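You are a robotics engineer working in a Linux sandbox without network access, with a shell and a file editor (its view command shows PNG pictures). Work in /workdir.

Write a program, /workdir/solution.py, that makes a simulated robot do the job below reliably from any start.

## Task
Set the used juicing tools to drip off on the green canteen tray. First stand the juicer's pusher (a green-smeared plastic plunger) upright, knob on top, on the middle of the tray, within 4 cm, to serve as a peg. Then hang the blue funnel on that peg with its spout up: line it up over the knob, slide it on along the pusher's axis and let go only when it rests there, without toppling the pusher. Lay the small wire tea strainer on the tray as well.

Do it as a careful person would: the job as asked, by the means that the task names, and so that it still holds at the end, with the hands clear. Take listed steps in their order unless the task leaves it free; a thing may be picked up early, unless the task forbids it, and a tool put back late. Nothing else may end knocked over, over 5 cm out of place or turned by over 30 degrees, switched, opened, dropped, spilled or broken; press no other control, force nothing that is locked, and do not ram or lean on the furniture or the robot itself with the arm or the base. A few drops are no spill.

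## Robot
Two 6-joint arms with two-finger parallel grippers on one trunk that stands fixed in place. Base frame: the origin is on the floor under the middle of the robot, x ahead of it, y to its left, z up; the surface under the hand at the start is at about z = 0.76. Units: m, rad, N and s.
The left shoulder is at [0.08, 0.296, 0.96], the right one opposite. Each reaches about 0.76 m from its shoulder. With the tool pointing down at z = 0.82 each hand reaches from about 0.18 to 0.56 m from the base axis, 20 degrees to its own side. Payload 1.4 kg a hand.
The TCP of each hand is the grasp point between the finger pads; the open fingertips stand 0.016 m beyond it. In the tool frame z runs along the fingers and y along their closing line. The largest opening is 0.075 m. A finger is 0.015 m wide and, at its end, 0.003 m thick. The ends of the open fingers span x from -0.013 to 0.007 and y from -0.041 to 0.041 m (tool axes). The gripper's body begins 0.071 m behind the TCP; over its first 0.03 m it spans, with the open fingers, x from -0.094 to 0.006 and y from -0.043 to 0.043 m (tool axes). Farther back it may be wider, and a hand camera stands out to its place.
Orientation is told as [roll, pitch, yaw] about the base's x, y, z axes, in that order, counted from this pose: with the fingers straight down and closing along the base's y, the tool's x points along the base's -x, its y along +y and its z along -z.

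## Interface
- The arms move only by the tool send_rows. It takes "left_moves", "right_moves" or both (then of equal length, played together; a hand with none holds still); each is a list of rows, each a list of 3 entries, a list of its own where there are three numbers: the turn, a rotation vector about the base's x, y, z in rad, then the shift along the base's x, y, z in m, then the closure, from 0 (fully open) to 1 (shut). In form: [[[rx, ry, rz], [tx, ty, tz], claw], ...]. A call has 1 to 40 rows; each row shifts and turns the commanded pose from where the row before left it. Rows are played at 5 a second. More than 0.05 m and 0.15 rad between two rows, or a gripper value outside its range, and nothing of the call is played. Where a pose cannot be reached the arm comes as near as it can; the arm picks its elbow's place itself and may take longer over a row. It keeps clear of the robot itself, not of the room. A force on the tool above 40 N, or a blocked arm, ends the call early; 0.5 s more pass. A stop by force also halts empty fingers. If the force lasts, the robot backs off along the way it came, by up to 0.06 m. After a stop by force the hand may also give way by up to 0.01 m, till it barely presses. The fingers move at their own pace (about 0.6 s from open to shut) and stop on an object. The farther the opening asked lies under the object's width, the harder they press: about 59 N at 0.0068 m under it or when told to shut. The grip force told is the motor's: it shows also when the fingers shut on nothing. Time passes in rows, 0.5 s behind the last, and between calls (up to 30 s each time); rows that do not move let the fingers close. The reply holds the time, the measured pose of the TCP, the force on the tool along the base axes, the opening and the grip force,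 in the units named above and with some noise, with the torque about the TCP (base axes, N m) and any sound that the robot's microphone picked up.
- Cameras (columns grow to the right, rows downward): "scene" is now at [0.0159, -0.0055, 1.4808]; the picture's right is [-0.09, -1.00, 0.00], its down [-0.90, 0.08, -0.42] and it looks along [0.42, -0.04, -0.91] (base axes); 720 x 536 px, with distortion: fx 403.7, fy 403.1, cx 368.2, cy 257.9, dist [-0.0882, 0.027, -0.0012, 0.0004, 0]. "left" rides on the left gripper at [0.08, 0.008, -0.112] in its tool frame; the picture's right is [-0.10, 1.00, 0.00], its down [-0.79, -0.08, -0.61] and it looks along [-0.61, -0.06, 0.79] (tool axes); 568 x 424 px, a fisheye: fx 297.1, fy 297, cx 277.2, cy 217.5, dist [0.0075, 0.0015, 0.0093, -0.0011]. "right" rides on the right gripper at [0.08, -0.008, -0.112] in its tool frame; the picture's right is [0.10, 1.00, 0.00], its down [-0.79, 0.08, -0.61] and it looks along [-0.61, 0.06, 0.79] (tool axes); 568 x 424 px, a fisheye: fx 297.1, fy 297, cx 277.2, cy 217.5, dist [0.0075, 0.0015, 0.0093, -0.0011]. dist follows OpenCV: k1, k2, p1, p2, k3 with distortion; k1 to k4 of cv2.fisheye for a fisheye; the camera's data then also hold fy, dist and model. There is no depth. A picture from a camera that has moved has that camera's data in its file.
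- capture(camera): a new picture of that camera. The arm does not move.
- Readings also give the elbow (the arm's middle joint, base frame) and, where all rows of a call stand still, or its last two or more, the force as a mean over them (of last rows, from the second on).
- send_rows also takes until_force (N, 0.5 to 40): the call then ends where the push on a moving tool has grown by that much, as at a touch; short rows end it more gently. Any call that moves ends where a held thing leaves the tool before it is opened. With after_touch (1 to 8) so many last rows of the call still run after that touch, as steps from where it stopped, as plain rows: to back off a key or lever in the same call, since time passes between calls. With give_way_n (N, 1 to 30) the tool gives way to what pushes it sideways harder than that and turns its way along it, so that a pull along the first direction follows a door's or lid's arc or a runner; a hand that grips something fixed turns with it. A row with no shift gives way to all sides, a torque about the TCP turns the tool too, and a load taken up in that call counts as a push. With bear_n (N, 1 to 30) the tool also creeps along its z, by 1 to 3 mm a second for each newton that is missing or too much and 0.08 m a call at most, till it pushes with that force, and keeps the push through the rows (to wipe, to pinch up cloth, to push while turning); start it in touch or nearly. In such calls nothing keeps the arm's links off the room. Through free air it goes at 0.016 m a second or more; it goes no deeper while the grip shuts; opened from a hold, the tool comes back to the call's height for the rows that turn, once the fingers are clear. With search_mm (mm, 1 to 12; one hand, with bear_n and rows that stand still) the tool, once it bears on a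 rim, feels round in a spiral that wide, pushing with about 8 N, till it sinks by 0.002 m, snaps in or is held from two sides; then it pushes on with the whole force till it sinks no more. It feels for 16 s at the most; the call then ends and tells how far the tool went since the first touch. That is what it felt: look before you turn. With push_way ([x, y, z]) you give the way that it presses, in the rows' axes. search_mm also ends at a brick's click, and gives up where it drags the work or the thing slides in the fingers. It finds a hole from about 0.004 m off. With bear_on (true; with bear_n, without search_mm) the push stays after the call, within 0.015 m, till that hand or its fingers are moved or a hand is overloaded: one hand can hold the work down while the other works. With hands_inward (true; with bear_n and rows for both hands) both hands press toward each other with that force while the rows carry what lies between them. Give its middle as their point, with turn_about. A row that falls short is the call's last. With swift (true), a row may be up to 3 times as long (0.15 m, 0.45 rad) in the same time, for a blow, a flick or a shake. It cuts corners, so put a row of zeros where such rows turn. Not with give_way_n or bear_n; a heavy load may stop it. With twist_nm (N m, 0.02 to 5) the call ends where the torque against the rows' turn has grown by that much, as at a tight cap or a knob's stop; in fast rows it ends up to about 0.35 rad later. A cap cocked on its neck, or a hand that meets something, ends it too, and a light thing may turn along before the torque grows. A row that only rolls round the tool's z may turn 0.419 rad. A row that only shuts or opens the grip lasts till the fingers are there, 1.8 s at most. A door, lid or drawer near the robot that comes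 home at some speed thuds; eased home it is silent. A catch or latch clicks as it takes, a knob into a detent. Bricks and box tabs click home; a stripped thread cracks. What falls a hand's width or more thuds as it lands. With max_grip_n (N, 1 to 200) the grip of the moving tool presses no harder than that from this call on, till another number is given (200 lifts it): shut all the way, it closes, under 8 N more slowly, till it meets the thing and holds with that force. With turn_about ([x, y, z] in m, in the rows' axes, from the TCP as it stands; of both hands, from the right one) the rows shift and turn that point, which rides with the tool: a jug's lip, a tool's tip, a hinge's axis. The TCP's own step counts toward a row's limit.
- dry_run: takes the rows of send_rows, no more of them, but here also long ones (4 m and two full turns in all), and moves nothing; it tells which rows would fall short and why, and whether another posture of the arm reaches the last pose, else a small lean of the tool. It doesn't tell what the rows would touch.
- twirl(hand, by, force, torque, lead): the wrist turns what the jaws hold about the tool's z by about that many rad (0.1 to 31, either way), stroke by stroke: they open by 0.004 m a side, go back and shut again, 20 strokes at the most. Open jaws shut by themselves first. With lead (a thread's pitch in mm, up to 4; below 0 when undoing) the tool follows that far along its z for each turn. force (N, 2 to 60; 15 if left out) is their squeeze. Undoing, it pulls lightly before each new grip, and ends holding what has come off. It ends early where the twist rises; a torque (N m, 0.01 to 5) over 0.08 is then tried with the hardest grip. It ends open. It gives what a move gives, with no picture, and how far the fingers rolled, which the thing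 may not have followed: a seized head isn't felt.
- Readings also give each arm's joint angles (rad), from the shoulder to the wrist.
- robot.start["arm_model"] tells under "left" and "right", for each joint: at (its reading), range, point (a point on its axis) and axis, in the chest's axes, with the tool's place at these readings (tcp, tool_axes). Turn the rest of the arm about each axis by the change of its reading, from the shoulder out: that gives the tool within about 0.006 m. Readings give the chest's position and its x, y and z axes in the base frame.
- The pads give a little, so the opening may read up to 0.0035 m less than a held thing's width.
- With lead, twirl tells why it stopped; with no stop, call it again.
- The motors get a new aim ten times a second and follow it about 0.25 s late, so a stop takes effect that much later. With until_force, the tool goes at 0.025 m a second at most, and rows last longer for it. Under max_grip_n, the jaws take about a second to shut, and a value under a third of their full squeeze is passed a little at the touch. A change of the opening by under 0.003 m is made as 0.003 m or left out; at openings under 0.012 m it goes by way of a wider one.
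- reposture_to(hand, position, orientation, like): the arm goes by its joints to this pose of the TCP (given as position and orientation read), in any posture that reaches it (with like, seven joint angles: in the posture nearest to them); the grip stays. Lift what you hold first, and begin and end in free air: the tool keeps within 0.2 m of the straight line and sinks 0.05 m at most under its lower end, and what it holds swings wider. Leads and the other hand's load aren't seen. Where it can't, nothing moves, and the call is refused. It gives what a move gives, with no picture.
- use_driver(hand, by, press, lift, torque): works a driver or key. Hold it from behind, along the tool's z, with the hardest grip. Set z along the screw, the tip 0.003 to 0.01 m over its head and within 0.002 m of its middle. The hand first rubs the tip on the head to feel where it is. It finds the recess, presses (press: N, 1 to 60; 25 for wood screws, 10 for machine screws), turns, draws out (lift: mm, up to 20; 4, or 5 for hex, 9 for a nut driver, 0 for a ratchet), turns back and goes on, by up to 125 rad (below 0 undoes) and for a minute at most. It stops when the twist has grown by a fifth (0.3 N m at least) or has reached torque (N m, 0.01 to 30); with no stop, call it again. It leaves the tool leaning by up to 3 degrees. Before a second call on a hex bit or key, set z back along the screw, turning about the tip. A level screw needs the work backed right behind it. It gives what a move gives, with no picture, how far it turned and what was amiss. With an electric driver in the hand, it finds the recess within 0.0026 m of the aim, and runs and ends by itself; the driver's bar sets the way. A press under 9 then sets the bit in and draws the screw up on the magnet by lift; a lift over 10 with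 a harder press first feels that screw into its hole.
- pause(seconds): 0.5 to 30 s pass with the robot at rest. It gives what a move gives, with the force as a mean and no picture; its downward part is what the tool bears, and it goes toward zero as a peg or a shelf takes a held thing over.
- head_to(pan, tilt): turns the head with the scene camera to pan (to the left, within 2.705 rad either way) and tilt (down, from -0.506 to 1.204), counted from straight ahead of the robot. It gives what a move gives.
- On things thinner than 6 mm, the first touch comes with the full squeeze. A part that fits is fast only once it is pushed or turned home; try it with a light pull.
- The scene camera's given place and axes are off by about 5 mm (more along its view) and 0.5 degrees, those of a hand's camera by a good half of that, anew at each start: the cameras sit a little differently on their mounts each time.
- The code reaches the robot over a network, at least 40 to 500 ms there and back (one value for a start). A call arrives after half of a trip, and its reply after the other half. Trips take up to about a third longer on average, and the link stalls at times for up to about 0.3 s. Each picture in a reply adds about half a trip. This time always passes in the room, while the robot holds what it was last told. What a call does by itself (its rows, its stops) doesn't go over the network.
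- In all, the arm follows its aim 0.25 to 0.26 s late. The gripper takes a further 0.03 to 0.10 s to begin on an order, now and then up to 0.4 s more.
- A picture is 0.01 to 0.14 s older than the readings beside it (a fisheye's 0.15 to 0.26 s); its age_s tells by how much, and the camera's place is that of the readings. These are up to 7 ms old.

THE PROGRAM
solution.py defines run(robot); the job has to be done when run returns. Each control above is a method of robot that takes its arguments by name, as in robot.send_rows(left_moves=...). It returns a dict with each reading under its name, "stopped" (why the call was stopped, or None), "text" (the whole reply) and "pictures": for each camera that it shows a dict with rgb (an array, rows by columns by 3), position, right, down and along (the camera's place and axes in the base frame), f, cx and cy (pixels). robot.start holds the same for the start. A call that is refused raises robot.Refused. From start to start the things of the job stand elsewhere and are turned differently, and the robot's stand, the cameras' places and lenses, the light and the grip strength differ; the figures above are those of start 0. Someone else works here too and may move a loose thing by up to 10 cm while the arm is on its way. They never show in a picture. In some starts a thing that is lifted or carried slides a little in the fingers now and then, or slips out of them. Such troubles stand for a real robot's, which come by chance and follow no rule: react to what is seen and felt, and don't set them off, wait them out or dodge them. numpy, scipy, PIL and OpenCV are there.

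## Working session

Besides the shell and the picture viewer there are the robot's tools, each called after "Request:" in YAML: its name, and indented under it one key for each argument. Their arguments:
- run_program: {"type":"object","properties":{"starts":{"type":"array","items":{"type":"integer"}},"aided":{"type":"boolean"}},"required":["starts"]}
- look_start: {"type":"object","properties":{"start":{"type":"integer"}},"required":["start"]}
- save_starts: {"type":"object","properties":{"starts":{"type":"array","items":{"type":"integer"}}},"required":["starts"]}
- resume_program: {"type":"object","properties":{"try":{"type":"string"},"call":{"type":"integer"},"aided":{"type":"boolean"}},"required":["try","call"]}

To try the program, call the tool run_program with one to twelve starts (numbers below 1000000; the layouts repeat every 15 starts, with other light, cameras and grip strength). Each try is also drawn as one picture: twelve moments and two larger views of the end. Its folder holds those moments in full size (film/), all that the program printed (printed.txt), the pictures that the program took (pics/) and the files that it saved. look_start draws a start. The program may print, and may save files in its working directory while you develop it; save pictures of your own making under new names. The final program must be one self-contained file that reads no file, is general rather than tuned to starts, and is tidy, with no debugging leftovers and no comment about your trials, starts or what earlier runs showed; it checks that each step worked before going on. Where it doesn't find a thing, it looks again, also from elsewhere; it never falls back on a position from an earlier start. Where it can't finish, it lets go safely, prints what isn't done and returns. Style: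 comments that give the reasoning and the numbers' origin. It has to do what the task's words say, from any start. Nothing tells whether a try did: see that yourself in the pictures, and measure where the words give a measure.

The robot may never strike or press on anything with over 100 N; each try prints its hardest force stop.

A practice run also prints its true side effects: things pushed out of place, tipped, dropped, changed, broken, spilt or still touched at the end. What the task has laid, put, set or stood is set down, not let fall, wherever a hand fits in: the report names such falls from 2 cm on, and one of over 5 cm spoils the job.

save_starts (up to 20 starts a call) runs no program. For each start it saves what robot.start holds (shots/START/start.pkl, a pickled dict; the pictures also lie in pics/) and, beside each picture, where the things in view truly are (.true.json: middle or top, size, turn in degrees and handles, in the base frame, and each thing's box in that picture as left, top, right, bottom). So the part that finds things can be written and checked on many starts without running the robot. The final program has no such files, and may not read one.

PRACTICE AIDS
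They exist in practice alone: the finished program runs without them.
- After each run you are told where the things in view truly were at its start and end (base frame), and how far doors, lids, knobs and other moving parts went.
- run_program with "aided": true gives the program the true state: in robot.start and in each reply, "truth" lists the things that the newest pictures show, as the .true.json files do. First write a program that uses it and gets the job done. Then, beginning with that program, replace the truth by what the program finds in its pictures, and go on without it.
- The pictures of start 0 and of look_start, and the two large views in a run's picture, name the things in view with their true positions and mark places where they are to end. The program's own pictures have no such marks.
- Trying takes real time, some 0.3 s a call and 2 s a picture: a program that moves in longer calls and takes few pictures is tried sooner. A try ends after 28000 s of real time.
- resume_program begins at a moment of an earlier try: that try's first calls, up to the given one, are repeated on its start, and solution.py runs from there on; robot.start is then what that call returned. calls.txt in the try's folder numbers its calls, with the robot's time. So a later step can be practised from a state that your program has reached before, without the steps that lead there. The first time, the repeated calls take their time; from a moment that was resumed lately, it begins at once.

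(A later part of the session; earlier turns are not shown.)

```bash
cd /workdir; wc -l src/*.py; ls dev; ls | head -50; cat dev/t18.py
```

```text
  116 src/a_geometry.py
  295 src/b_things.py
  281 src/c_seeing.py
  148 src/d_planning.py
  155 src/e_hand.py
  182 src/f_scene.py
  322 src/g_job.py
 1499 total
build.py
c.png
cover.py
crop.py
e1.py
e2.py
ed.py
edge.py
explore_head.py
fit1.py
fit2.py
fit3.py
fit4.py
fit5.py
fz.py
hist.py
l.png
lag.py
lib.py
logfoot.py
low.py
m.png
m0.png
m1.png
m2.png
m2.py
m3.png
mont.py
reach.py
rej.py
replay.py
rig.py
rp1.py
show.py
slip.py
summ.py
support.py
t1.py
t10.py
t12.py
t13.py
t14.py
t15.py
t16.py
t17.py
t18.py
t2.py
t3.py
t4.py
t5.py
t6.py
t7.py
t8.py
t9.py
trk.py
vis.py
z1.py
z2.py
dev
pics
runs
shots
solution.py
src
start0
"""t18.py run:call ... : plan for the step that follows the survey at this call, and the carrying route"""
exec(open('dev/rig.py').read())
def dbg(*a):
    if a[0] in('route','place'): print('     ',*a)
Fake.Refused=Exception
for a in sys.argv[1:]:
    run,call=a.split(':'); D=load(run); j0,V0=views_of(D,D['fits'][0]); j0.scene.fence_off(V0['scene'],j0.things[Tray])
    S=[f for f in D['fits'] if f['tag']=='survey']
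    f=[f for f in S if f['call']>=int(call)][0] if int(call) else [f for f in S if any(c==f['call'] and t.startswith('plan') and 'strainer' in t for c,t in D['ev'])][0]
    job,V=views_of(D,f); job.scene.boxes=j0.scene.boxes; t0=time.time()
    if tilt_of(job.things[Strainer].pose)>.01: job.scene.fallen.add(Strainer)
    def mv(thing,base,places):
        plan=job.plan_ahead(thing,base,places,[o for o in job.things.values() if type(o) is not Tray]); thing,hand=plan.thing,plan.hand
        was=[t[:62] for c,t in D['ev'] if c==f['call'] and t.startswith('plan')]
        if not hand: return print(a,'no plan; was',was)
        print(a,hand.side,thing.name,round(plan.room,3),plan.grip[:3,3].round(3),'lean',round(np.arccos(-plan.grip[2,2])/DEG),f'{time.time()-t0:.0f}s was',was)
        if '-r' in os.environ.get('O',''):
            thing.pose=shifted(thing.pose,thing.lift*UP); hand.reading=thing.pose@plan.grip@inv(hand.error); hand.load=thing; hand.grip=plan.grip; hand.opening=plan.width
            hand.go=lambda r:None; job.descend=lambda *a:None; print('      start',hand.pose[:3,3].round(3),'edge',(job.things[Tray].position[0]-.19).round(3)); job.put(plan)
    job.move=mv; import os
    next(s for s,p in job.open_steps().items() if p)()
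```

```bash
cd /workdir; cat src/a_geometry.py src/b_things.py
```

```text
"""Set the juicing tools to drip off: pusher on the tray, funnel on the pusher, strainer beside.

The program goes round one loop: look at the counter, then do the first step that is still open.
So every step is checked by the next look, and a thing that was moved or has fallen is simply
found again.

The arms' readings are millimetres and degrees off, and there is no depth picture.  So shapes of
the things are fitted to the edges in the pictures, which places hand, load and goal against one
another.  Only the last millimetres down are done by touch.
"""
from collections import namedtuple
from contextlib import suppress
from functools import cached_property
from itertools import product

import cv2
import numpy as np
from numpy.linalg import inv, norm
from scipy.linalg import block_diag
from scipy.spatial import cKDTree
from scipy.spatial.transform import Rotation

COUNTER_Z = 0.76        # the height of the counter, as given
FULL_OPENING = 0.075    # of the gripper, as given
UP = np.array([0.0, 0.0, 1.0])
DEG = np.pi / 180


class Setback(Exception):
    """A step did not work out: the program looks at the counter anew and goes on from there."""


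# ---------------------------------------------------------------------------------------------
# Poses are 4 x 4 matrices in the base frame; a step is a shift and a rotation vector (6 numbers)

def turn(vector):
    return cv2.Rodrigues(np.asarray(vector, float))[0]


def frame(position=(0, 0, 0), axes=np.eye(3)):
    pose = np.eye(4)
    pose[:3, :3], pose[:3, 3] = axes, position
    return pose


def placed(pose, points):
    return np.asarray(points) @ pose[:3, :3].T + pose[:3, 3]


def stepped(pose, step):
    return frame(pose[:3, 3] + step[:3], turn(step[3:]) @ pose[:3, :3])


def shifted(pose, shift):
    return frame(pose[:3, 3] + shift, pose[:3, :3])


def step_between(a, b):
    turned = Rotation.from_matrix(b[:3, :3] @ a[:3, :3].T).as_rotvec()
    return np.r_[b[:3, 3] - a[:3, 3], turned]


def line_between(a, b, pace):
    """Poses from just after a up to b, at most pace (m) and 4 * pace (rad) apart."""
    step = step_between(a, b)
    count = int(max(norm(step[:3]), norm(step[3:]) / 4) / pace) + 1
    return [stepped(a, step * (i + 1) / count) for i in range(count)]


def spun(pose, spacing):
    """The pose turned all round the vertical through the origin, spacing degrees apart."""
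    return [frame(axes=turn(angle * DEG * UP)) @ pose for angle in range(0, 360, spacing)]


def around(pose, distance):
    """The pose, and the same shifted either way along each axis."""
    return [shifted(pose, distance * way) for way in [0, *np.eye(3), *-np.eye(3)]]


def tilt_of(pose):
    return np.arccos(np.clip(pose[2, 2], -1, 1))


def tool_axes(heading, lean):
    """Fingers down, then swung out by lean towards heading; they close along a level line."""
    return turn(heading * UP) @ turn([0, -lean, 0]) @ np.diag([-1.0, 1.0, -1.0])


def sampled(corners, spacing):
    """Points along a polyline, with its direction at each."""
    corners = np.asarray(corners, float)
    lengths = norm(np.diff(corners, axis=0), axis=1)
    marks = np.r_[0, np.cumsum(lengths)]
    count = max(1, round(marks[-1] / spacing))
    along = (np.arange(count) + 0.5) * marks[-1] / count
    leg = np.searchsorted(marks, along) - 1
    ways = (corners[leg + 1] - corners[leg]) / lengths[leg, None]
    return corners[leg] + ways * (along - marks[leg])[:, None], ways


def ring(radius, z, count=48):
    angles = np.linspace(0, 2 * np.pi, count + 1)
    return np.c_[radius * np.cos(angles), radius * np.sin(angles), np.full(count + 1, z)]


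def gaps_to_boxes(points, boxes):
    """For each point the distance to the nearest of the upright boxes (two corners each)."""
    points = points[..., None, :]
    outside = np.maximum(boxes[:, 0] - points, points - boxes[:, 1])
    return norm(np.maximum(outside, 0), axis=-1).min(-1)


def grid(*axes):
    return np.stack(np.meshgrid(*axes, indexing="ij"), -1).reshape(-1, len(axes))


# ---------------------------------------------------------------------------------------------
# The things.  Their measures come from outlines fitted to close views of them.

class Thing:
    """A rigid shape with a pose.  At rest its z is upright and its origin on the counter."""
    tint = None         # direction in Lab colour in which it differs from all around it, if any
    wires = ()          # half the widths of its wires; none where the contour is a plain edge
    # Limits for View.match.  Below the first a picture tells nothing about the thing; the second
    # lies between what chance edges give and what the thing's own contour does.
    least_match, sure_match = 0.0, 0.0
    lift = 0.042        # takes it over the tray's rim (0.022 m) with the arm's error to spare
    round = False       # whether it looks the same when it is turned round the vertical
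    toppled = False
    spins = [np.eye(4)]     # the turns that leave its shape as it is

    def __init__(self, pose):
        self.pose = pose

    @property
    def position(self):
        return self.pose[:3, 3]

    def at(self, pose):
        """A thing like it in another pose."""
        return type(self)(pose)

    def cloud(self):
        """Points all over its surface (base frame)."""
        return placed(self.pose, self.skin)

    def lookalikes(self):
        """Its pose, and those that a fit might take for it."""
        return [self.pose]

    def suits(self, grip, width):
        """Whether the fingers can close to this width there with nothing else of it in the way:
        nothing wider between them, and nothing as far back as the gripper's body or camera."""
        x, y, z = placed(inv(grip), self.skin).T
        between = (z < 0.018) & (x < 0.01) & (x > 0.8 * z - 0.018)      # the wedge of a finger
        # The body begins 0.071 m behind the TCP, and the camera on its +x side at about 0.09 m.
        return (np.abs(y[between]).max() < width / 2 + 0.003
                and (z > np.where(x < 0.01, -0.065, -0.085)).all())


class Turned(Thing):
    """A solid of revolution, given by its profile: (radius, height) from the foot up."""
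    least_match, sure_match = 0.3, 0.49
    spins = spun(np.eye(4), 10)

    @property
    def toppled(self):
        return tilt_of(self.pose) > 30 * DEG

    @property
    def round(self):
        return not self.toppled

    @cached_property
    def skin(self):
        return np.concatenate([ring(r, z, 4 + int(600 * r))
                               for r, z in [*sampled(self.profile, 0.01)[0], *self.profile]])

    @classmethod
    def rests(cls):
        """The ways it can rest on a level top, with its middle over the origin: standing, or
        lying on the two widest parts of its profile."""
        (r1, z1), (r2, z2) = cls.profile[cls.lies_on]
        axes = turn([0, np.pi / 2 - np.arctan2(r2 - r1, z2 - z1), 0])
        origin = -np.r_[(axes @ cls.middle)[:2], (axes @ [r1, 0, z1])[2]]
        return [[np.eye(4)], spun(frame(origin, axes), 15)]

    def grips(self, place):
        """The ways to take it to such a place.  Each is a family of tool poses that differ by a
        turn round the axis, the width there, and a flaw: how much room it is worth to avoid it.

        Upright, it is held at the first site, from which the fingers can leave upwards.  Taking
        it slantwise lets the hand's camera see its foot.  Lying, it is taken any way that works.
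        """
        sites = self.sites if self.at(place).toppled else self.sites[:1]
        ways = (product(sites, range(35, 76, 5), [0]) if self.round else
                product(sites, range(35, 146, 10), [0, np.pi]))
        grips = [(width, frame(height * UP, tool_axes(0, lean * DEG))
                  @ frame(-short * UP, turn(roll * UP)))
                 for (height, width, short), lean, roll in ways]
        return [(self.spins @ grip, width, 0) for width, grip in grips if self.suits(grip, width)]

    def evidence(self, views):
        """Above 1 if it is there.  One of the three cameras may see nothing of it."""
        return np.mean(sorted(view.match(self) for view in views)[1:]) / self.sure_match

    def radius_at(self, height):
        r, z = self.profile.T
        return np.interp(height, z + 1e-9 * np.arange(len(z)), r, left=0, right=0)

    def contour(self, eye, spacing):
        """Visible points where the surface turns away from the eye, and tangents (own frame).

        The tangents run counter-clockwise round the shape as the eye sees it.
        """
        r, z = self.profile.T
        rise, run = np.diff(z), np.diff(r)
        distance, bearing = np.hypot(*eye[:2]), np.arctan2(eye[1], eye[0])
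        # Band i faces the eye where swing[i] * cos(angle from the bearing) + level[i] > 0.
        swing, level = rise * distance, -run * (eye[2] - z[:-1]) - rise * r[:-1]
        parts = []
        for i in range(len(rise)):
            if abs(level[i]) < abs(swing[i]):
                points, ways = sampled(self.profile[i:i + 2], spacing)
                for side in (1, -1):
                    angle = bearing + side * np.arccos(-level[i] / swing[i])
                    plane = np.array([[np.cos(angle), np.sin(angle), 0], UP])
                    parts.append((points @ plane, side * ways @ plane))
            if i > 0 and run[i - 1] * rise[i] > rise[i - 1] * run[i]:       # a convex edge
                points, ways = sampled(ring(r[i], z[i]), spacing)
                cosine = np.cos(np.arctan2(points[:, 1], points[:, 0]) - bearing)
                below, above = (swing[k] * cosine + level[k] > 0 for k in (i - 1, i))
                ways = ways * np.where(above, 1, -1)[:, None]
                parts.append((points[below != above], ways[below != above]))
        points, ways = map(np.concatenate, zip(*parts))
        hidden = self.hides(points, eye)
        return points[~hidden], ways[~hidden]

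    def hides(self, points, eye):
        """For each point, whether the solid lies between it and the eye (own frame)."""
        sight = (eye - points) / norm(eye - points, axis=1)[:, None]
        # Probe the 0.18 m of each line of sight that are nearest to the solid.
        first = np.maximum(((self.middle - points) * sight).sum(1) - 0.09, 0.003)
        depths = first[:, None] + np.arange(0, 0.18, 0.003)
        ahead = points[:, None] + sight[:, None] * depths[..., None]
        return (norm(ahead[..., :2], axis=2) < self.radius_at(ahead[..., 2]) - 3e-4).any(1)


class Pusher(Turned):
    name = "pusher"
    # Tapered body, flange, the knob's stem and its cap.
    profile = np.array([(0, 0), (22, 0), (23, 1.5), (25.5, 108.5), (35, 108.5), (35, 116.5),
                        (13.7, 121.5), (13.7, 136.6), (16.2, 142), (16.2, 144.5), (13.6, 146),
                        (0, 146)]) / 1000
    lies_on = [2, 4]    # corners of the profile: foot and flange
    middle = np.array([0, 0, 0.085])
    size = 0.028        # half the width of its patch of colour
    # Where to grip: the height, the width there, and how far the TCP stops short of the axis.
    # A shallow grip lets the hand roll to the side without a fingertip meeting the counter.
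    sites = [(0.14, 0.031, 0), (0.065, 0.049, 0), (0.065, 0.049, 0.008), (0.02, 0.047, 0.008)]

    @staticmethod
    def likeness(view):
        return view.colour(55, 105, 0.12)       # yellowish green


class Funnel(Turned):
    name = "funnel"
    # Rim, cone and spout.
    profile = np.array([(0, 0), (57.5, 0), (57.5, 5), (8.4, 71.4), (5.8, 125), (0, 125)]) / 1000
    lies_on = [2, 4]    # the rim and the spout's end
    middle = np.array([0, 0, 0.025])
    size = 0.055
    tint = np.float32([0, 0.3, -0.95])
    sites = [(0.093, 0.016, 0), (0.093, 0.016, 0.006)]          # low on the spout
    seat = 0.0875       # how far above the pusher's foot the rim is when the cone meets the knob

    @cached_property
    def skin(self):
        tab = ring(0.076, 0.002)[:-1]       # a small tab on the rim, which may point anywhere
        return np.r_[super().skin, tab[placed(self.pose, tab)[:, 2] > COUNTER_Z]]

    @classmethod
    def rests(cls):
        return super().rests() + [[frame((Tray.floor + cls.seat) * UP)]]

    @property
    def lift(self):
        return 0.09 if self.hangs else super().lift     # the knob reaches 0.06 m into it

    @property
    def hangs(self):
        """Nothing but the peg can hold it up in the air."""
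        return self.round and self.position[2] > COUNTER_Z + 0.8 * self.seat

    @staticmethod
    def likeness(view):
        return view.colour(200, 245, 0.3)       # blue


class Strainer(Thing):
    """The origin is under the bowl and the handle slopes down along x to the counter."""
    name = "strainer"
    middle = np.array([0, 0, 0.03])
    size = 0.034
    wires = (0.0012, 0.0022)                # handle and rim
    least_match, sure_match = 0.14, 0.35    # steel wire shows faintly on a steel counter
    lift = 0.07                             # if it swings in the fingers, the bowl drops 0.04 m
    plane = frame([0, 0, 0.0346], turn([0, 13.5 * DEG, 0]))     # of the rim and the handle
    bend = ring(1, 0, 12)[:7, [1, 0, 2]]                        # half a circle, bulging along x
    handle = np.r_[[(35, 9.8, 0), (55, 6.1, 0)], 7.9 * bend + (131.3, 0, 0),
                   [(55, -6.1, 0), (35, -9.8, 0)]] / 1000
    hook = (-7.1 * bend - (38.6, 0, 2.2)) / 1000
    # Where to grip: how far from the bowl's middle, how deep the fingertips reach past the
    # wires, and the flaw.  At the first site the wires are parallel and 19 mm clear of the
    # counter.  The others hold less well, but keep off the tray's rim if it lies across that.
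    sites = [(0.068, 0.012, 0), (0.053, 0.012, 0.008), (0.068, 0.007, 0.012),
             (0.053, 0.007, 0.016), (0.09, 0.007, 0.014), (0.115, 0.007, 0.016)]

    @cached_property
    def skin(self):
        bowl = [ring(0.034 * np.cos(a), -0.034 * np.sin(a), 12) for a in (0.4, 0.8, 1.2, 1.5)]
        return np.r_[self.contour(None, 0.01)[0], placed(self.plane, np.concatenate(bowl))]

    @classmethod
    def rests(cls):
        return [spun(np.eye(4), 8)]

    def grips(self, place):
        """From above, across the handle's two wires."""
        grips = [(frame(placed(self.plane, [along, 0, 0]) + (0.016 - depth) * UP,
                        tool_axes(heading, lean * DEG)), flaw)
                 for (along, depth, flaw), heading, lean
                 in product(self.sites, (0, np.pi), range(-10, 31, 10))]
        return [([grip], 0.017, flaw) for grip, flaw in grips if self.suits(grip, 0.019)]

    def lookalikes(self):
        """Turned by 8 degrees, one wire of the handle lies where the other did; turned end for
        end, both do."""
        return [self.pose @ frame([shift, 0, 0], turn(angle * DEG * UP))
                for shift, angle in [(0, 0), (0, 8), (0, -8), (0.165, 180)]]

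    def evidence(self, views):
        """Above 1 if it is there.  From afar the wire is faint, so the mesh counts too.  Summed
        over three pictures, the glitter of other things comes to about 1.15 at most."""
        mesh = placed(self.pose @ self.plane, np.r_[ring(0.01, -0.01, 8), ring(0.022, -0.008, 16)])
        beside = placed(self.pose @ self.plane, ring(0.05, -0.012, 24))
        return sum(view.match(self) + view.likeness_at(Strainer, mesh).mean()
                   - view.likeness_at(Strainer, beside).mean() for view in views) / 1.15

    def contour(self, eye, spacing):
        lines = [sampled(line, spacing) for line in (ring(0.0338, 0), self.handle, self.hook)]
        points, ways = map(np.concatenate, zip(*lines))
        return placed(self.plane, points), ways @ self.plane[:3, :3].T

    @staticmethod
    def likeness(view):
        """The mesh glitters: its brightness changes from pixel to pixel in every direction."""
        weakest = np.sqrt(np.maximum(cv2.cornerMinEigenVal(view.lab[..., 0].copy(), 5, 3), 0))
        return weakest / (weakest + 0.5) * (view.hsv[..., 1] < 0.3)


class Tray(Thing):
    """The origin is under its middle and its long sides run along y."""
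    name = "tray"
    least_match, sure_match = 0.1, 0.3      # the arms hide much of its rim
    tint = np.float32([0, -0.8, 0.6])
    floor = 0.004                           # its thickness
    half = np.array([0.16, 0.215])          # half the outer measures
    half_floor = np.array([0.13, 0.185])    # ... and those of the flat floor

    def __init__(self, pose):
        super().__init__(pose)
        # The rim is a flat lip and a sloping wall.
        self.skin = np.concatenate([sampled(self.loop(inset, z), 0.008)[0] for inset, z in
                                    [(0, 0.0223), (0.009, 0.0223), (0.02, 0.013)]])

    def loop(self, inset, z):
        """A line all round, this far in from the edge, whose corners have a radius of 52 mm."""
        arc = ring(0.052 - inset, z, 40)
        corners = [arc[10 * i:10 * i + 11] + np.r_[(self.half - 0.052) * signs, 0]
                   for i, signs in enumerate([(1, 1), (-1, 1), (-1, -1), (1, -1)])]
        return np.concatenate(corners + [corners[0][:1]])

    def contour(self, eye, spacing):
        return sampled(self.loop(0, 0.0193), 2 * spacing)

    def margin(self, points):
        """How far the points lie inside the flat floor (the least; below 0 if outside)."""
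        return (self.half_floor - np.abs(placed(inv(self.pose), points)[..., :2])).min((-1, -2))

    @staticmethod
    def likeness(view):
        return view.colour(103, 160, 0.2)       # a bluer green than the pusher's


class Fingers(Thing):
    """The edges of the fingers that the hand's own camera sees, in the tool frame."""
    back = np.array([(8.4, 1.7, 10.7), (8.3, 6.5, -15.3), (8.8, 21.2, -52)]) / 1000
    pad = np.array([(-2.8, -0.3, 13.6), (-16.4, -0.2, -1), (-42.5, 1.1, -33)]) / 1000

    def __init__(self, pose, opening):
        super().__init__(pose)
        self.edges = [[(edge + [0, opening / 2, 0]) * [1, side, 1]
                       for edge in (self.back, self.pad)] for side in (1, -1)]

    def contour(self, eye, spacing):
        lines = [sampled(edge, spacing) for finger in self.edges for edge in finger]
        return tuple(map(np.concatenate, zip(*lines)))
```

```bash
cd /workdir; cat src/d_planning.py
```

```text
# ---------------------------------------------------------------------------------------------
# Planning: which poses the arm reaches, and how near it comes to other things

def hand_balls(opening):
    """The gripper as balls (x, y, z, radius) in the tool frame, after its given measures."""
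    balls = [(0.088, 0, -0.12, 0.026), (0.05, 0, -0.125, 0.016), (0.02, 0, -0.13, 0.016),  # camera
             (-0.044, 0, -0.125, 0.042), (-0.044, 0, -0.167, 0.042)]                    # motors
    for side in (1, -1):
        balls += [(x, side * 0.025, -0.092, 0.026) for x in (-0.07, -0.044, -0.018)]
        finger = [(-0.002, 0.002, 0.012, 0.004), (-0.008, 0.002, 0.003, 0.006),
                  (0.004, 0.002, 0.009, 0.005), (0.002, 0.003, -0.005, 0.007),
                  (-0.016, 0.003, -0.009, 0.007), (-0.001, 0.005, -0.022, 0.01),
                  (-0.025, 0.003, -0.024, 0.01), (-0.008, 0.009, -0.048, 0.017),
                  (-0.04, 0.006, -0.05, 0.017)]
        balls += [(x, side * (y + opening / 2), z, r) for x, y, z, r in finger]
    return np.array(balls)


def opening_for(width):
    """The fingers come in with 14 mm to spare on either side, or 10 mm round a thick body."""
    return min(width + 0.028, 0.069)


def backed_off(poses, up, back):
    """The tool's poses moved up and back, though never across the fingers: what lies between
    them when they are open stays untouched."""
    poses = np.array(poses)
    across, along = poses[..., :3, 1], poses[..., :3, 2]
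    way = np.multiply.outer(up, UP) - back * along * [1, 1, 0]
    poses[..., :3, 3] += way - across * (way * across).sum(-1, keepdims=True)
    return poses


class Arm:
    """Joint 1 turns an upright plane and joints 2 to 4 swing in it.  The axes of joints 5 and 6
    meet in the wrist, which lies in that plane too, so a pose gives the posture directly."""
    # With less reach to spare the elbow is nearly straight (under 0.43 rad).  Then the joints'
    # friction reads as a large force, and the arm no longer follows its aim.
    least_spare = 0.012

    def __init__(self, start, side):
        model, chest = start["arm_model"][side], np.array(start["chest position"])
        real = [0, 1, 3, 4, 5, 6]       # the third of the seven joints is a dummy
        points, axis = np.array(model["point"])[real] + chest, np.array(model["axis"][6])
        tool = frame(model["tcp"] + chest, np.transpose(model["tool_axes"]))
        wrist = points[5] + axis * ((points[4] - points[5]) @ axis)
        self.base = np.r_[points[0, :2], points[1, 2]]
        self.lengths = norm(np.diff([self.base, *points[1:4], wrist], axis=0), axis=1)
        self.wrist = placed(inv(tool), wrist)
        ranges, at = np.array(model["range"])[real[1:]], np.array(model["at"])[real[1:]]
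        self.half_ranges = np.diff(ranges)[:, 0] / 2
        self.centres = self.posture(tool[None])[1][0] + ranges.mean(1) - at
        self.centres[3:] = 0            # the wrist's joints turn equally far either way

    def posture(self, poses):
        """Shoulder, elbow, joint 4 and wrist; the angles of joints 2 to 6; the reach to spare."""
        offset, upper, fore, neck = self.lengths
        x, _, z, wrist = np.moveaxis(poses[:, :3] @ frame(self.wrist), -1, 0)
        out = (wrist - self.base) * [1, 1, 0]
        out /= norm(out, axis=1)[:, None]

        def way(dip):
            return out * np.cos(dip)[:, None] - UP * np.sin(dip)[:, None]

        def dip_of(vector):
            return np.arctan2(-vector[:, 2], (vector * out).sum(1))

        shoulder, knuckle = self.base + offset * out, wrist - neck * way(dip_of(z))
        span = norm(knuckle - shoulder, axis=1)
        bend = np.arccos(np.clip((span ** 2 - upper ** 2 - fore ** 2) / (2 * upper * fore), -1, 1))
        dip = dip_of(knuckle - shoulder) - np.arctan2(fore * np.sin(bend),
                                                      upper + fore * np.cos(bend))
        swing = np.arcsin(np.clip(np.cross(out, z)[:, 2], -1, 1))
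        roll = np.arccos(np.clip((x * way(dip_of(z) + np.pi / 2)).sum(1), -1, 1))
        return (np.stack([shoulder, shoulder + upper * way(dip), knuckle, wrist], 1),
                np.c_[dip, bend, dip_of(z) - dip - bend, swing, roll], upper + fore - span)

    def within_reach(self, poses):
        """The poses, drawn in towards the shoulder where they would stretch the elbow."""
        joints, _, spare = self.posture(poses)
        inward = joints[:, 0] - joints[:, 2]
        shifts = inward * (np.maximum(self.least_spare - spare, 0) / norm(inward, axis=1))[:, None]
        return [shifted(pose, shift) for pose, shift in zip(poses, shifts)]

    def links(self, poses):
        """The links as balls, and the leeway to the arm's limits, scaled to compare with gaps:
        0.05 m of reach or 0.3 rad of a joint is as good as a gap of 0.03 m."""
        joints, angles, spare = self.posture(poses)
        free = (self.half_ranges - np.abs(angles - self.centres)).min(1)
        shares = np.array([0.25, 0.5, 0.75, 1])[:, None, None]
        centres = joints[:, None, :-1] + shares * np.diff(joints, axis=1)[:, None]
        centres = centres.reshape(len(poses), -1, 3)
        radii = np.full((*centres.shape[:2], 1), 0.045)     # the links are under 0.09 m thick
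        return np.dstack([centres, radii]), np.minimum(0.6 * (spare - self.least_spare), 0.1 * free)


class Room:
    """What has to be kept clear of: upright boxes and the surfaces of things."""

    def __init__(self, boxes, things):
        self.boxes = np.array(boxes)
        self.tree = cKDTree(np.concatenate([thing.cloud() for thing in things]))
        self.tray = next(thing for thing in things if type(thing) is Tray)

    def heights(self, points):
        """For each point its height over the counter or the tray's floor."""
        on_tray = self.tray.margin(points[..., None, :]) > -0.01
        return points[..., 2] - COUNTER_Z - Tray.floor * on_tray

    def gaps(self, points):
        """For each point the gap to the nearest obstacle but the counter and the tray's floor."""
        to_things = self.tree.query(points, distance_upper_bound=0.12)[0]
        return np.minimum(gaps_to_boxes(points, self.boxes), to_things)


def find_route(start, goal, passable, carrying):
    """The cheapest way start - via - via - goal whose legs are all passable, or None.

    The vias lie above the ends or nearer to the robot.  There the tool keeps its orientation, or
    leans farther out, or points ahead, from where the wrist turns either way within its range.
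    While a thing is carried, height costs much, and so does a swerve towards the counter's
    front edge: the thing should not fall far if it slips.
    """
    def cost(a, b):
        way, turning = (b - a)[..., :3, 3], norm((b - a)[..., :3, :3], axis=(-2, -1))
        beyond = ((a + b) / 2 - np.minimum(start, goal))[..., :3, 3]
        risk = np.maximum(beyond[..., 2], 0) + 3 * np.maximum(-beyond[..., 0], 0)
        return (norm(way, axis=-1) + 0.07 * turning
                + 20 * carrying * risk * norm(way[..., :2], axis=-1))

    def vias(end):
        level = np.cross(end[:3, 2] - 0.1 * end[:3, 0], UP)
        leaned = turn(20 * DEG * level / norm(level)) @ end[:3, :3]
        shifts = grid([0, -0.05, -0.11], [0, 0.05, -0.05], [0, 0.03, 0.07, 0.12, 0.17])
        poses = [frame(end[:3, 3] + shift, axes) for shift in shifts
                 for axes in (end[:3, :3], leaned, tool_axes(0, 25 * DEG))]
        return np.reshape([pose for pose in poses if passable(end, pose)], (-1, 4, 4))

    if passable(start, goal) and not carrying:
        return [goal]
    firsts, lasts = vias(start), vias(goal)
    costs = cost(start, firsts)[:, None] + cost(firsts[:, None], lasts) + cost(lasts, goal)
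    for i, j in zip(*np.unravel_index(np.argsort(costs, axis=None), costs.shape)):
        if passable(firsts[i], lasts[j]):
            return [firsts[i], lasts[j], goal]
    return None
```

```bash
cd /workdir; cat src/g_job.py
```

```text
# ---------------------------------------------------------------------------------------------
# The job

def lookout(x, y, z, heading, lean):
    return frame([x, y, z], tool_axes(heading * DEG, lean * DEG))


# Where to look from: the head's pan and tilt, the left hand, the right hand.  The hands are well
# above the juicer and to the sides of the head's view.  What glare, a finger or the picture's
# edge hides from one set shows from the next.
LOOKOUTS = [((0.1, 1.0), lookout(0.25, 0.35, 1.07, -25, 20), lookout(0.24, -0.24, 1.07, 25, 28)),
            ((-0.1, 1.1), lookout(0.22, 0.33, 1.02, -5, 5), lookout(0.25, -0.25, 1.06, 0, 15)),
            ((0.4, 1.1), lookout(0.24, 0.22, 1.06, 10, 15), lookout(0.27, -0.12, 1.07, 40, 17))]
TRIES = 8       # for each step; a fall takes up to four of them
TIGHT = 0.008   # with less room than this for the hand, way is made first if that can be done

# A move: the hand takes the thing with this grip (of this width) to one of the places on the base.
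Plan = namedtuple("Plan", "room thing base places hand grip width", defaults=[None] * 6)


def approach(thing, grips, share):
    """The tool's poses on the way in to grips, with a share of the way still to go.  At first all
    of the hand is above the thing, so it does no harm if that has been moved."""
    poses = thing.pose @ grips
    rise = thing.cloud()[:, 2].max() + 0.055 - poses[..., 2, 3]
    return backed_off(poses, share * rise, share * 0.055)


class Job:
    def __init__(self, robot):
        self.robot = robot
        self.hands = [Hand(robot, side) for side in ("left", "right")]
        self.scene = Scene(robot, self.hands)
        self.things = self.scene.things
        self.tried = []         # the tool's poses at the grips that it has gone for
        self.steps = {self.stand_pusher: "stand the pusher on the middle of the tray",
                      self.hang_funnel: "hang the funnel on the pusher",
                      self.lay_strainer: "lay the strainer on the tray"}

    # -- Moving and looking

    def rise(self):
        """The hands start in free air and hide the counter: straight up first, then aside."""
        for hand, goal in zip(self.hands, LOOKOUTS[0][1:]):
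            ups = [lookout(*hand.pose[:2, 3], 1.05, 0, lean) for lean in range(10, 70, 5)]
            leeway = hand.balls(ups, FULL_OPENING)[1]
            hand.go([ups[np.argmax(np.minimum(leeway, 0.01))], goal])
            hand.calibrate()

    def travel(self, hand, goal):
        """Take the hand to the goal, a margin clear of everything or as clear as at either end."""
        load, room = hand.load, self.scene.room(hand, hand.load)
        points = placed(inv(hand.grip), load.skin[::3]) if load else np.zeros((0, 3))

        def gaps(poses):
            balls, leeway = hand.balls(poses, hand.opening, np.c_[points, np.zeros(len(points))])
            centres, radii = balls[..., :3], balls[..., 3]
            return np.c_[np.minimum(room.gaps(centres), room.heights(centres)) - radii,
                         leeway + 0.025]

        def passable(a, b):
            return (gaps(line_between(a, b, 0.012)) >= needed).all()

        for margin in (0.03, 0.015):
            needed = np.minimum(gaps([hand.pose, goal]).min(0) - 0.003, margin)
            if route := find_route(hand.pose, goal, passable, carrying=bool(load)):
                dbg('route', [p[:3, 3].round(3).tolist() for p in route], needed.min().round(3), margin)
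                return hand.go(route)
        raise Setback(f"the {hand.side} hand has no free way")

    def look_around(self, first):
        """Survey the counter from one set of lookouts after another till everything is found."""
        missing = [Funnel, Pusher, Strainer]
        for (pan, tilt), *goals in LOOKOUTS[first:] + LOOKOUTS[:first]:
            self.robot.head_to(pan=pan, tilt=tilt)
            for hand, goal in zip(self.hands, goals):
                # Until the tray is found, the obstacles are unknown and only the head moves.
                if self.things and norm(hand.pose[:3, 3] - goal[:3, 3]) > 0.03:
                    with suppress(Setback):     # then it looks from where it has got to
                        self.travel(hand, goal)
                        hand.set_opening(FULL_OPENING)
            missing = self.scene.survey(missing)
            if not missing:
                return
        print("Not found:", ", ".join(kind.name for kind in missing))

    # -- Planning.  Places are poses in the frame of a base: the tray, or the pusher as a peg.

    def vacant(self, thing, base, places, margin):
        """Those of the places where the thing is clear of all but a peg that it is to hang on."""
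        room = Room(self.scene.boxes, self.scene.all_but(thing, base))
        return [place for place in places
                if room.gaps(placed(base.pose @ place, thing.skin[::3])).min() > margin]

    def best_place(self, plan):
        """The place that leaves the hand most room: that room, and the place.  Among equals it is
        the one that takes the least turning."""
        _, thing, base, places, hand, grip, width = plan
        room, poses = self.scene.room(hand, thing, base), base.pose @ places @ grip
        clear = np.min([hand.clearance(frame(up * UP) @ poses, width, room)
                        for up in (0, thing.at(base.pose @ places[0]).lift)], axis=0)
        turning = Rotation.from_matrix(poses[:, :3, :3] @ (thing.pose @ grip)[:3, :3].T)
        best = np.argmax(np.minimum(clear, 0.03) + 0.05 * np.minimum(clear, 0.06)
                         - 0.001 * turning.magnitude())
        return clear[best], places[best]

    def plan(self, thing, base, places):
        """The hand and the grip that leave most room, in taking the thing and in putting it down.

        Room beyond 0.03 m counts little.  Then a steep grip is preferred, one near the thing's
        middle and with that on the camera's side, one not tried there before, and the left hand,
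        which leaves the head's view free.
        """
        places = [place @ spin for place in self.vacant(thing, base, places, 0.005)
                  for spin in thing.spins]
        options = [(-1, Plan(0))]
        ways = thing.grips(places[0]) if places else []
        for hand, (grips, width, flaw) in product(self.hands, ways):
            room, poses = self.scene.room(hand, thing), thing.pose @ grips
            take = np.min([hand.clearance(approach(thing, grips, share), width, room)
                           for share in (0, 1)], axis=0)
            plan = Plan(0, thing, base, places, hand, grips[take.argmax()], width)
            put = self.best_place(plan)[0] if take.max() > 0 else 0     # the same for the family
            middle, least = placed(inv(grips[0]), thing.middle), np.minimum(take, put)
            worth = (np.minimum(least, 0.03) + 0.05 * (np.minimum(take, 0.06) + min(put, 0.06))
                     - 0.008 * poses[:, 2, 2] - 0.1 * norm(middle) + 0.008 * (middle[0] > 0)
                     - sum(0.01 * (norm(poses - pose, axis=(1, 2)) < 0.2) for pose in self.tried)
                     + 0.004 * (hand.side == "left") - flaw)
            options += [(worth[i], plan._replace(room=least[i], grip=grips[i]))
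                        for i in np.flatnonzero(least > 0)]
        return max(options, key=lambda option: option[0])[1]

    def spare_places(self, thing):
        """A sample of places where the thing can be left, resting as it does now: on the tray,
        or on the counter to its left unless it could roll away there."""
        spots = grid(np.arange(-2, 3) * 0.04, np.arange(-3, 4 if thing.toppled else 10) * 0.04)
        places = [shifted(rest, [x, y, Tray.floor * (y < Tray.half[1])])
                  for x, y in spots for rest in thing.rests()[int(thing.toppled)]]
        places = self.vacant(thing, self.things[Tray], places, 0.02)
        return np.random.default_rng(len(self.tried)).permutation(places)[:30]

    def plan_ahead(self, thing, base, places, movable):
        """The plan for this move or, if that is tight, for one that makes way for it: a toppled
        thing is laid down the right way round, or a neighbour is set aside."""
        def room_with(other, pose):
            other.pose, real = pose, other.pose
            room, other.pose = self.plan(thing, base, places).room, real
            return room

        tray, plan = self.things[Tray], self.plan(thing, base, places)
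        for other in movable:
            if plan.room < TIGHT and (
                    thing.toppled if other is thing else
                    other is not base and room_with(other, shifted(other.pose, -UP)) > TIGHT):
                spare = self.spare_places(other)
                rooms = np.array([room_with(other, tray.pose @ place) for place in spare])
                better = spare[rooms > max(TIGHT, 0.7 * rooms.max(initial=0))]
                dbg('detour', other.name, rooms.round(3))
                detour = self.plan_ahead(other, tray, better,
                                         [each for each in movable if each is not other])
                plan = max(plan, detour, key=lambda each: each.room)
        return plan

    # -- Handling

    def pick(self, plan):
        """Close in on the thing, with a new look before each part of the way, and grip it."""
        _, thing, _, _, hand, grip, width = plan
        self.tried.append(thing.pose @ grip)
        self.travel(hand, approach(thing, grip, 1))
        hand.set_opening(opening_for(width))
        for share in (0.6, 0.25, 0, 0):
            self.scene.watch(hand, thing)
            hand.settle(approach(thing, grip, share), 0.005 if share else 0.0015)
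        if norm((hand.pose - thing.pose @ grip)[:3, 3]) > 0.006:    # more than friction leaves
            raise Setback(f"the {hand.side} hand does not get to the {thing.name}")
        hand.set_opening(0)
        dbg('width', hand.opening)
        if abs(hand.opening - width) > 0.006:
            raise Setback(f"the fingers have missed the {thing.name}")
        hand.load, hand.grip, hand.width = thing, inv(thing.pose) @ hand.pose, width

    def descend(self, hand, base, place, rise):
        """Bring the load straight down on its place, lining it up anew each time the height has
        about halved, till touch and sight agree that it rests there."""
        load, grip, heights = hand.load, hand.grip, np.geomspace(rise, 0.018, 2 + (rise > 0.05))
        for height in heights:
            self.scene.follow(hand, base)
            if norm(step_between(grip, hand.grip)[3:]) > 10 * DEG:      # too much to turn blindly
                raise Setback(f"the {load.name} has swung in the fingers")
            hand.settle(shifted(base.pose @ place, height * UP) @ hand.grip,
                        0.003 if height > heights[-1] else 0.0015)
        touched = hand.lower(load.position[2] - (base.pose @ place)[2, 3], 0.006)
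        self.scene.follow(hand, base)
        goal = base.pose @ place
        miss = step_between(goal, load.pose)
        dbg('rests', touched, (miss * [1e3, 1e3, 1e3, 57, 57, 57]).round(1))
        # The pusher rights itself from twice this tilt, and the cone centres the funnel.
        if not touched or norm(miss[:3]) > 0.015 or norm(miss[3:5]) > 8 * DEG:
            raise Setback(f"the {load.name} does not come to rest in its place")
        load.pose = shifted(goal, miss[:3] * [1, 1, 0])

    def put(self, plan):
        """Carry the load over the best of the places and let it down there."""
        _, load, base, _, hand, _, _ = plan
        for last_try in (False, False, True):
            clear, place = self.best_place(plan._replace(grip=hand.grip))
            dbg('place', round(clear, 3), step_between(np.eye(4), place).round(3))
            if clear < -0.01:
                raise Setback(f"the {load.name} has turned too far in the fingers")
            rise = load.at(base.pose @ place).lift
            above = shifted(base.pose @ place, rise * UP)
            self.travel(hand, above @ hand.grip)
            try:
                return self.descend(hand, base, place, rise)
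            except Setback:     # straight up again: any other way would drag the peg along
                dbg('again', __import__('sys').exc_info()[1])
                hand.settle(shifted(hand.pose, (above[2, 3] - load.position[2]) * UP), 0.005)
                if last_try or not hand.holds:
                    raise

    def put_back(self, hand, above):
        """Set the load down where it was taken, or failing that on whatever is below it.  If it
        has slipped out, it has to be sought anew."""
        with suppress(Setback):
            hand.set_opening(0)         # for a fresh reading of what is between the fingers
            if hand.holds:
                self.travel(hand, above @ hand.grip)
        with suppress(Setback):
            if hand.holds:
                drop = hand.load.cloud()[:, 2].min() - COUNTER_Z
                hand.lower(drop, doubt=drop)
        if not hand.holds:
            del self.things[type(hand.load)]
            self.scene.fallen.add(type(hand.load))

    def move(self, thing, base, places):
        """Move the thing to one of the places on the base, or else make way for that.  The hand
        ends empty, come what may."""
        plan = self.plan_ahead(thing, base, places, [
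            other for other in self.things.values() if type(other) is not Tray])
        if plan.room <= 0:
            raise Setback(f"neither hand can move the {thing.name}")
        thing, hand = plan.thing, plan.hand
        dbg('plan', hand.side, thing.name, round(plan.room, 3), 'site', plan.grip[:3, 3].round(3), 'lean', round(np.arccos(-plan.grip[2, 2]) / DEG), 'z', (thing.pose @ plan.grip)[:3, 2].round(2), 'x', (thing.pose @ plan.grip)[:3, 0].round(2), len(plan.places))
        try:
            self.pick(plan)
            above = shifted(thing.pose, thing.lift * UP)
            hand.settle(above @ hand.grip, 0.005)
            self.scene.find_in_hand(hand, self.scene.view(hand))
            self.put(plan)
            hand.load = None
            self.scene.fallen.discard(type(thing))
        finally:
            if hand.load:
                self.put_back(hand, above)
            hand.load = None
            hand.set_opening(opening_for(plan.width))
            hand.withdraw()

    # -- The steps

    def stand_pusher(self):
        self.move(self.things[Pusher], self.things[Tray], [frame(Tray.floor * UP)])

    def hang_funnel(self):
        self.move(self.things[Funnel], self.things[Pusher], [frame(Funnel.seat * UP)])

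    def lay_strainer(self):
        """Anywhere on the tray's flat floor, but not under the funnel: that reaches 0.076 m from
        the middle with its tab, and the peg may stand 0.02 m off."""
        strainer, tray = self.things[Strainer], self.things[Tray]
        spots = grid(np.arange(-6, 7) * 0.015, np.arange(-10, 11) * 0.015, [Tray.floor])
        places = np.array([shifted(pose, spot) for pose in spun(np.eye(4), 15) for spot in spots])
        points = np.array([placed(place, strainer.skin)[:, :2] for place in places])
        fits = ((np.abs(points) < Tray.half_floor - 0.008).all((1, 2))
                & (norm(points, axis=2).min(1) > 0.095))
        self.move(strainer, tray, places[fits])

    def open_steps(self):
        """The steps not seen to be done, in order, each with whether it can be done now."""
        tray, pusher, funnel, strainer = map(self.things.get, (Tray, Pusher, Funnel, Strainer))
        hangs = bool(pusher and funnel and funnel.hangs)
        # 0.04 m are allowed; 0.01 m of that is kept for what hanging the funnel may add.
        stands = (pusher and pusher.round
                  and norm((pusher.position - tray.position)[:2]) < (0.04 if hangs else 0.03))
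        lies = strainer and tray.margin(strainer.cloud()) > -0.015
        steps = [(self.stand_pusher, Pusher, stands, pusher),
                 (self.hang_funnel, Funnel, hangs, funnel and stands),
                 (self.lay_strainer, Strainer, lies, strainer)]
        # What has only fallen into its place is taken up again and set down properly.
        return {step: bool(possible) for step, kind, there, possible in steps
                if not there or kind in self.scene.fallen}

    def do(self):
        tries, first = dict.fromkeys(self.steps, 0), 0
        self.rise()
        while True:
            self.look_around(first)
            step = next((step for step, possible in self.open_steps().items()
                         if possible and tries[step] < TRIES), None)
            if step is None:
                return
            tries[step] += 1
            try:
                step()
                first = 0
            except Setback as setback:
                print(f"Could not {self.steps[step]} yet: {setback}")
                # The same lookouts might repeat a wrong finding, so repeated setbacks change them.
                first = (tries[step] - 1) % len(LOOKOUTS)


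def run(robot):
    job = Job(robot)
    try:
        job.do()
    except (Setback, robot.Refused) as trouble:
        print("Giving up:", trouble)
    finally:
        left = [job.steps[step] for step in job.open_steps()]
        print("Not done: " + "; ".join(left) if left else "Done: all three tools are on the tray.")
```

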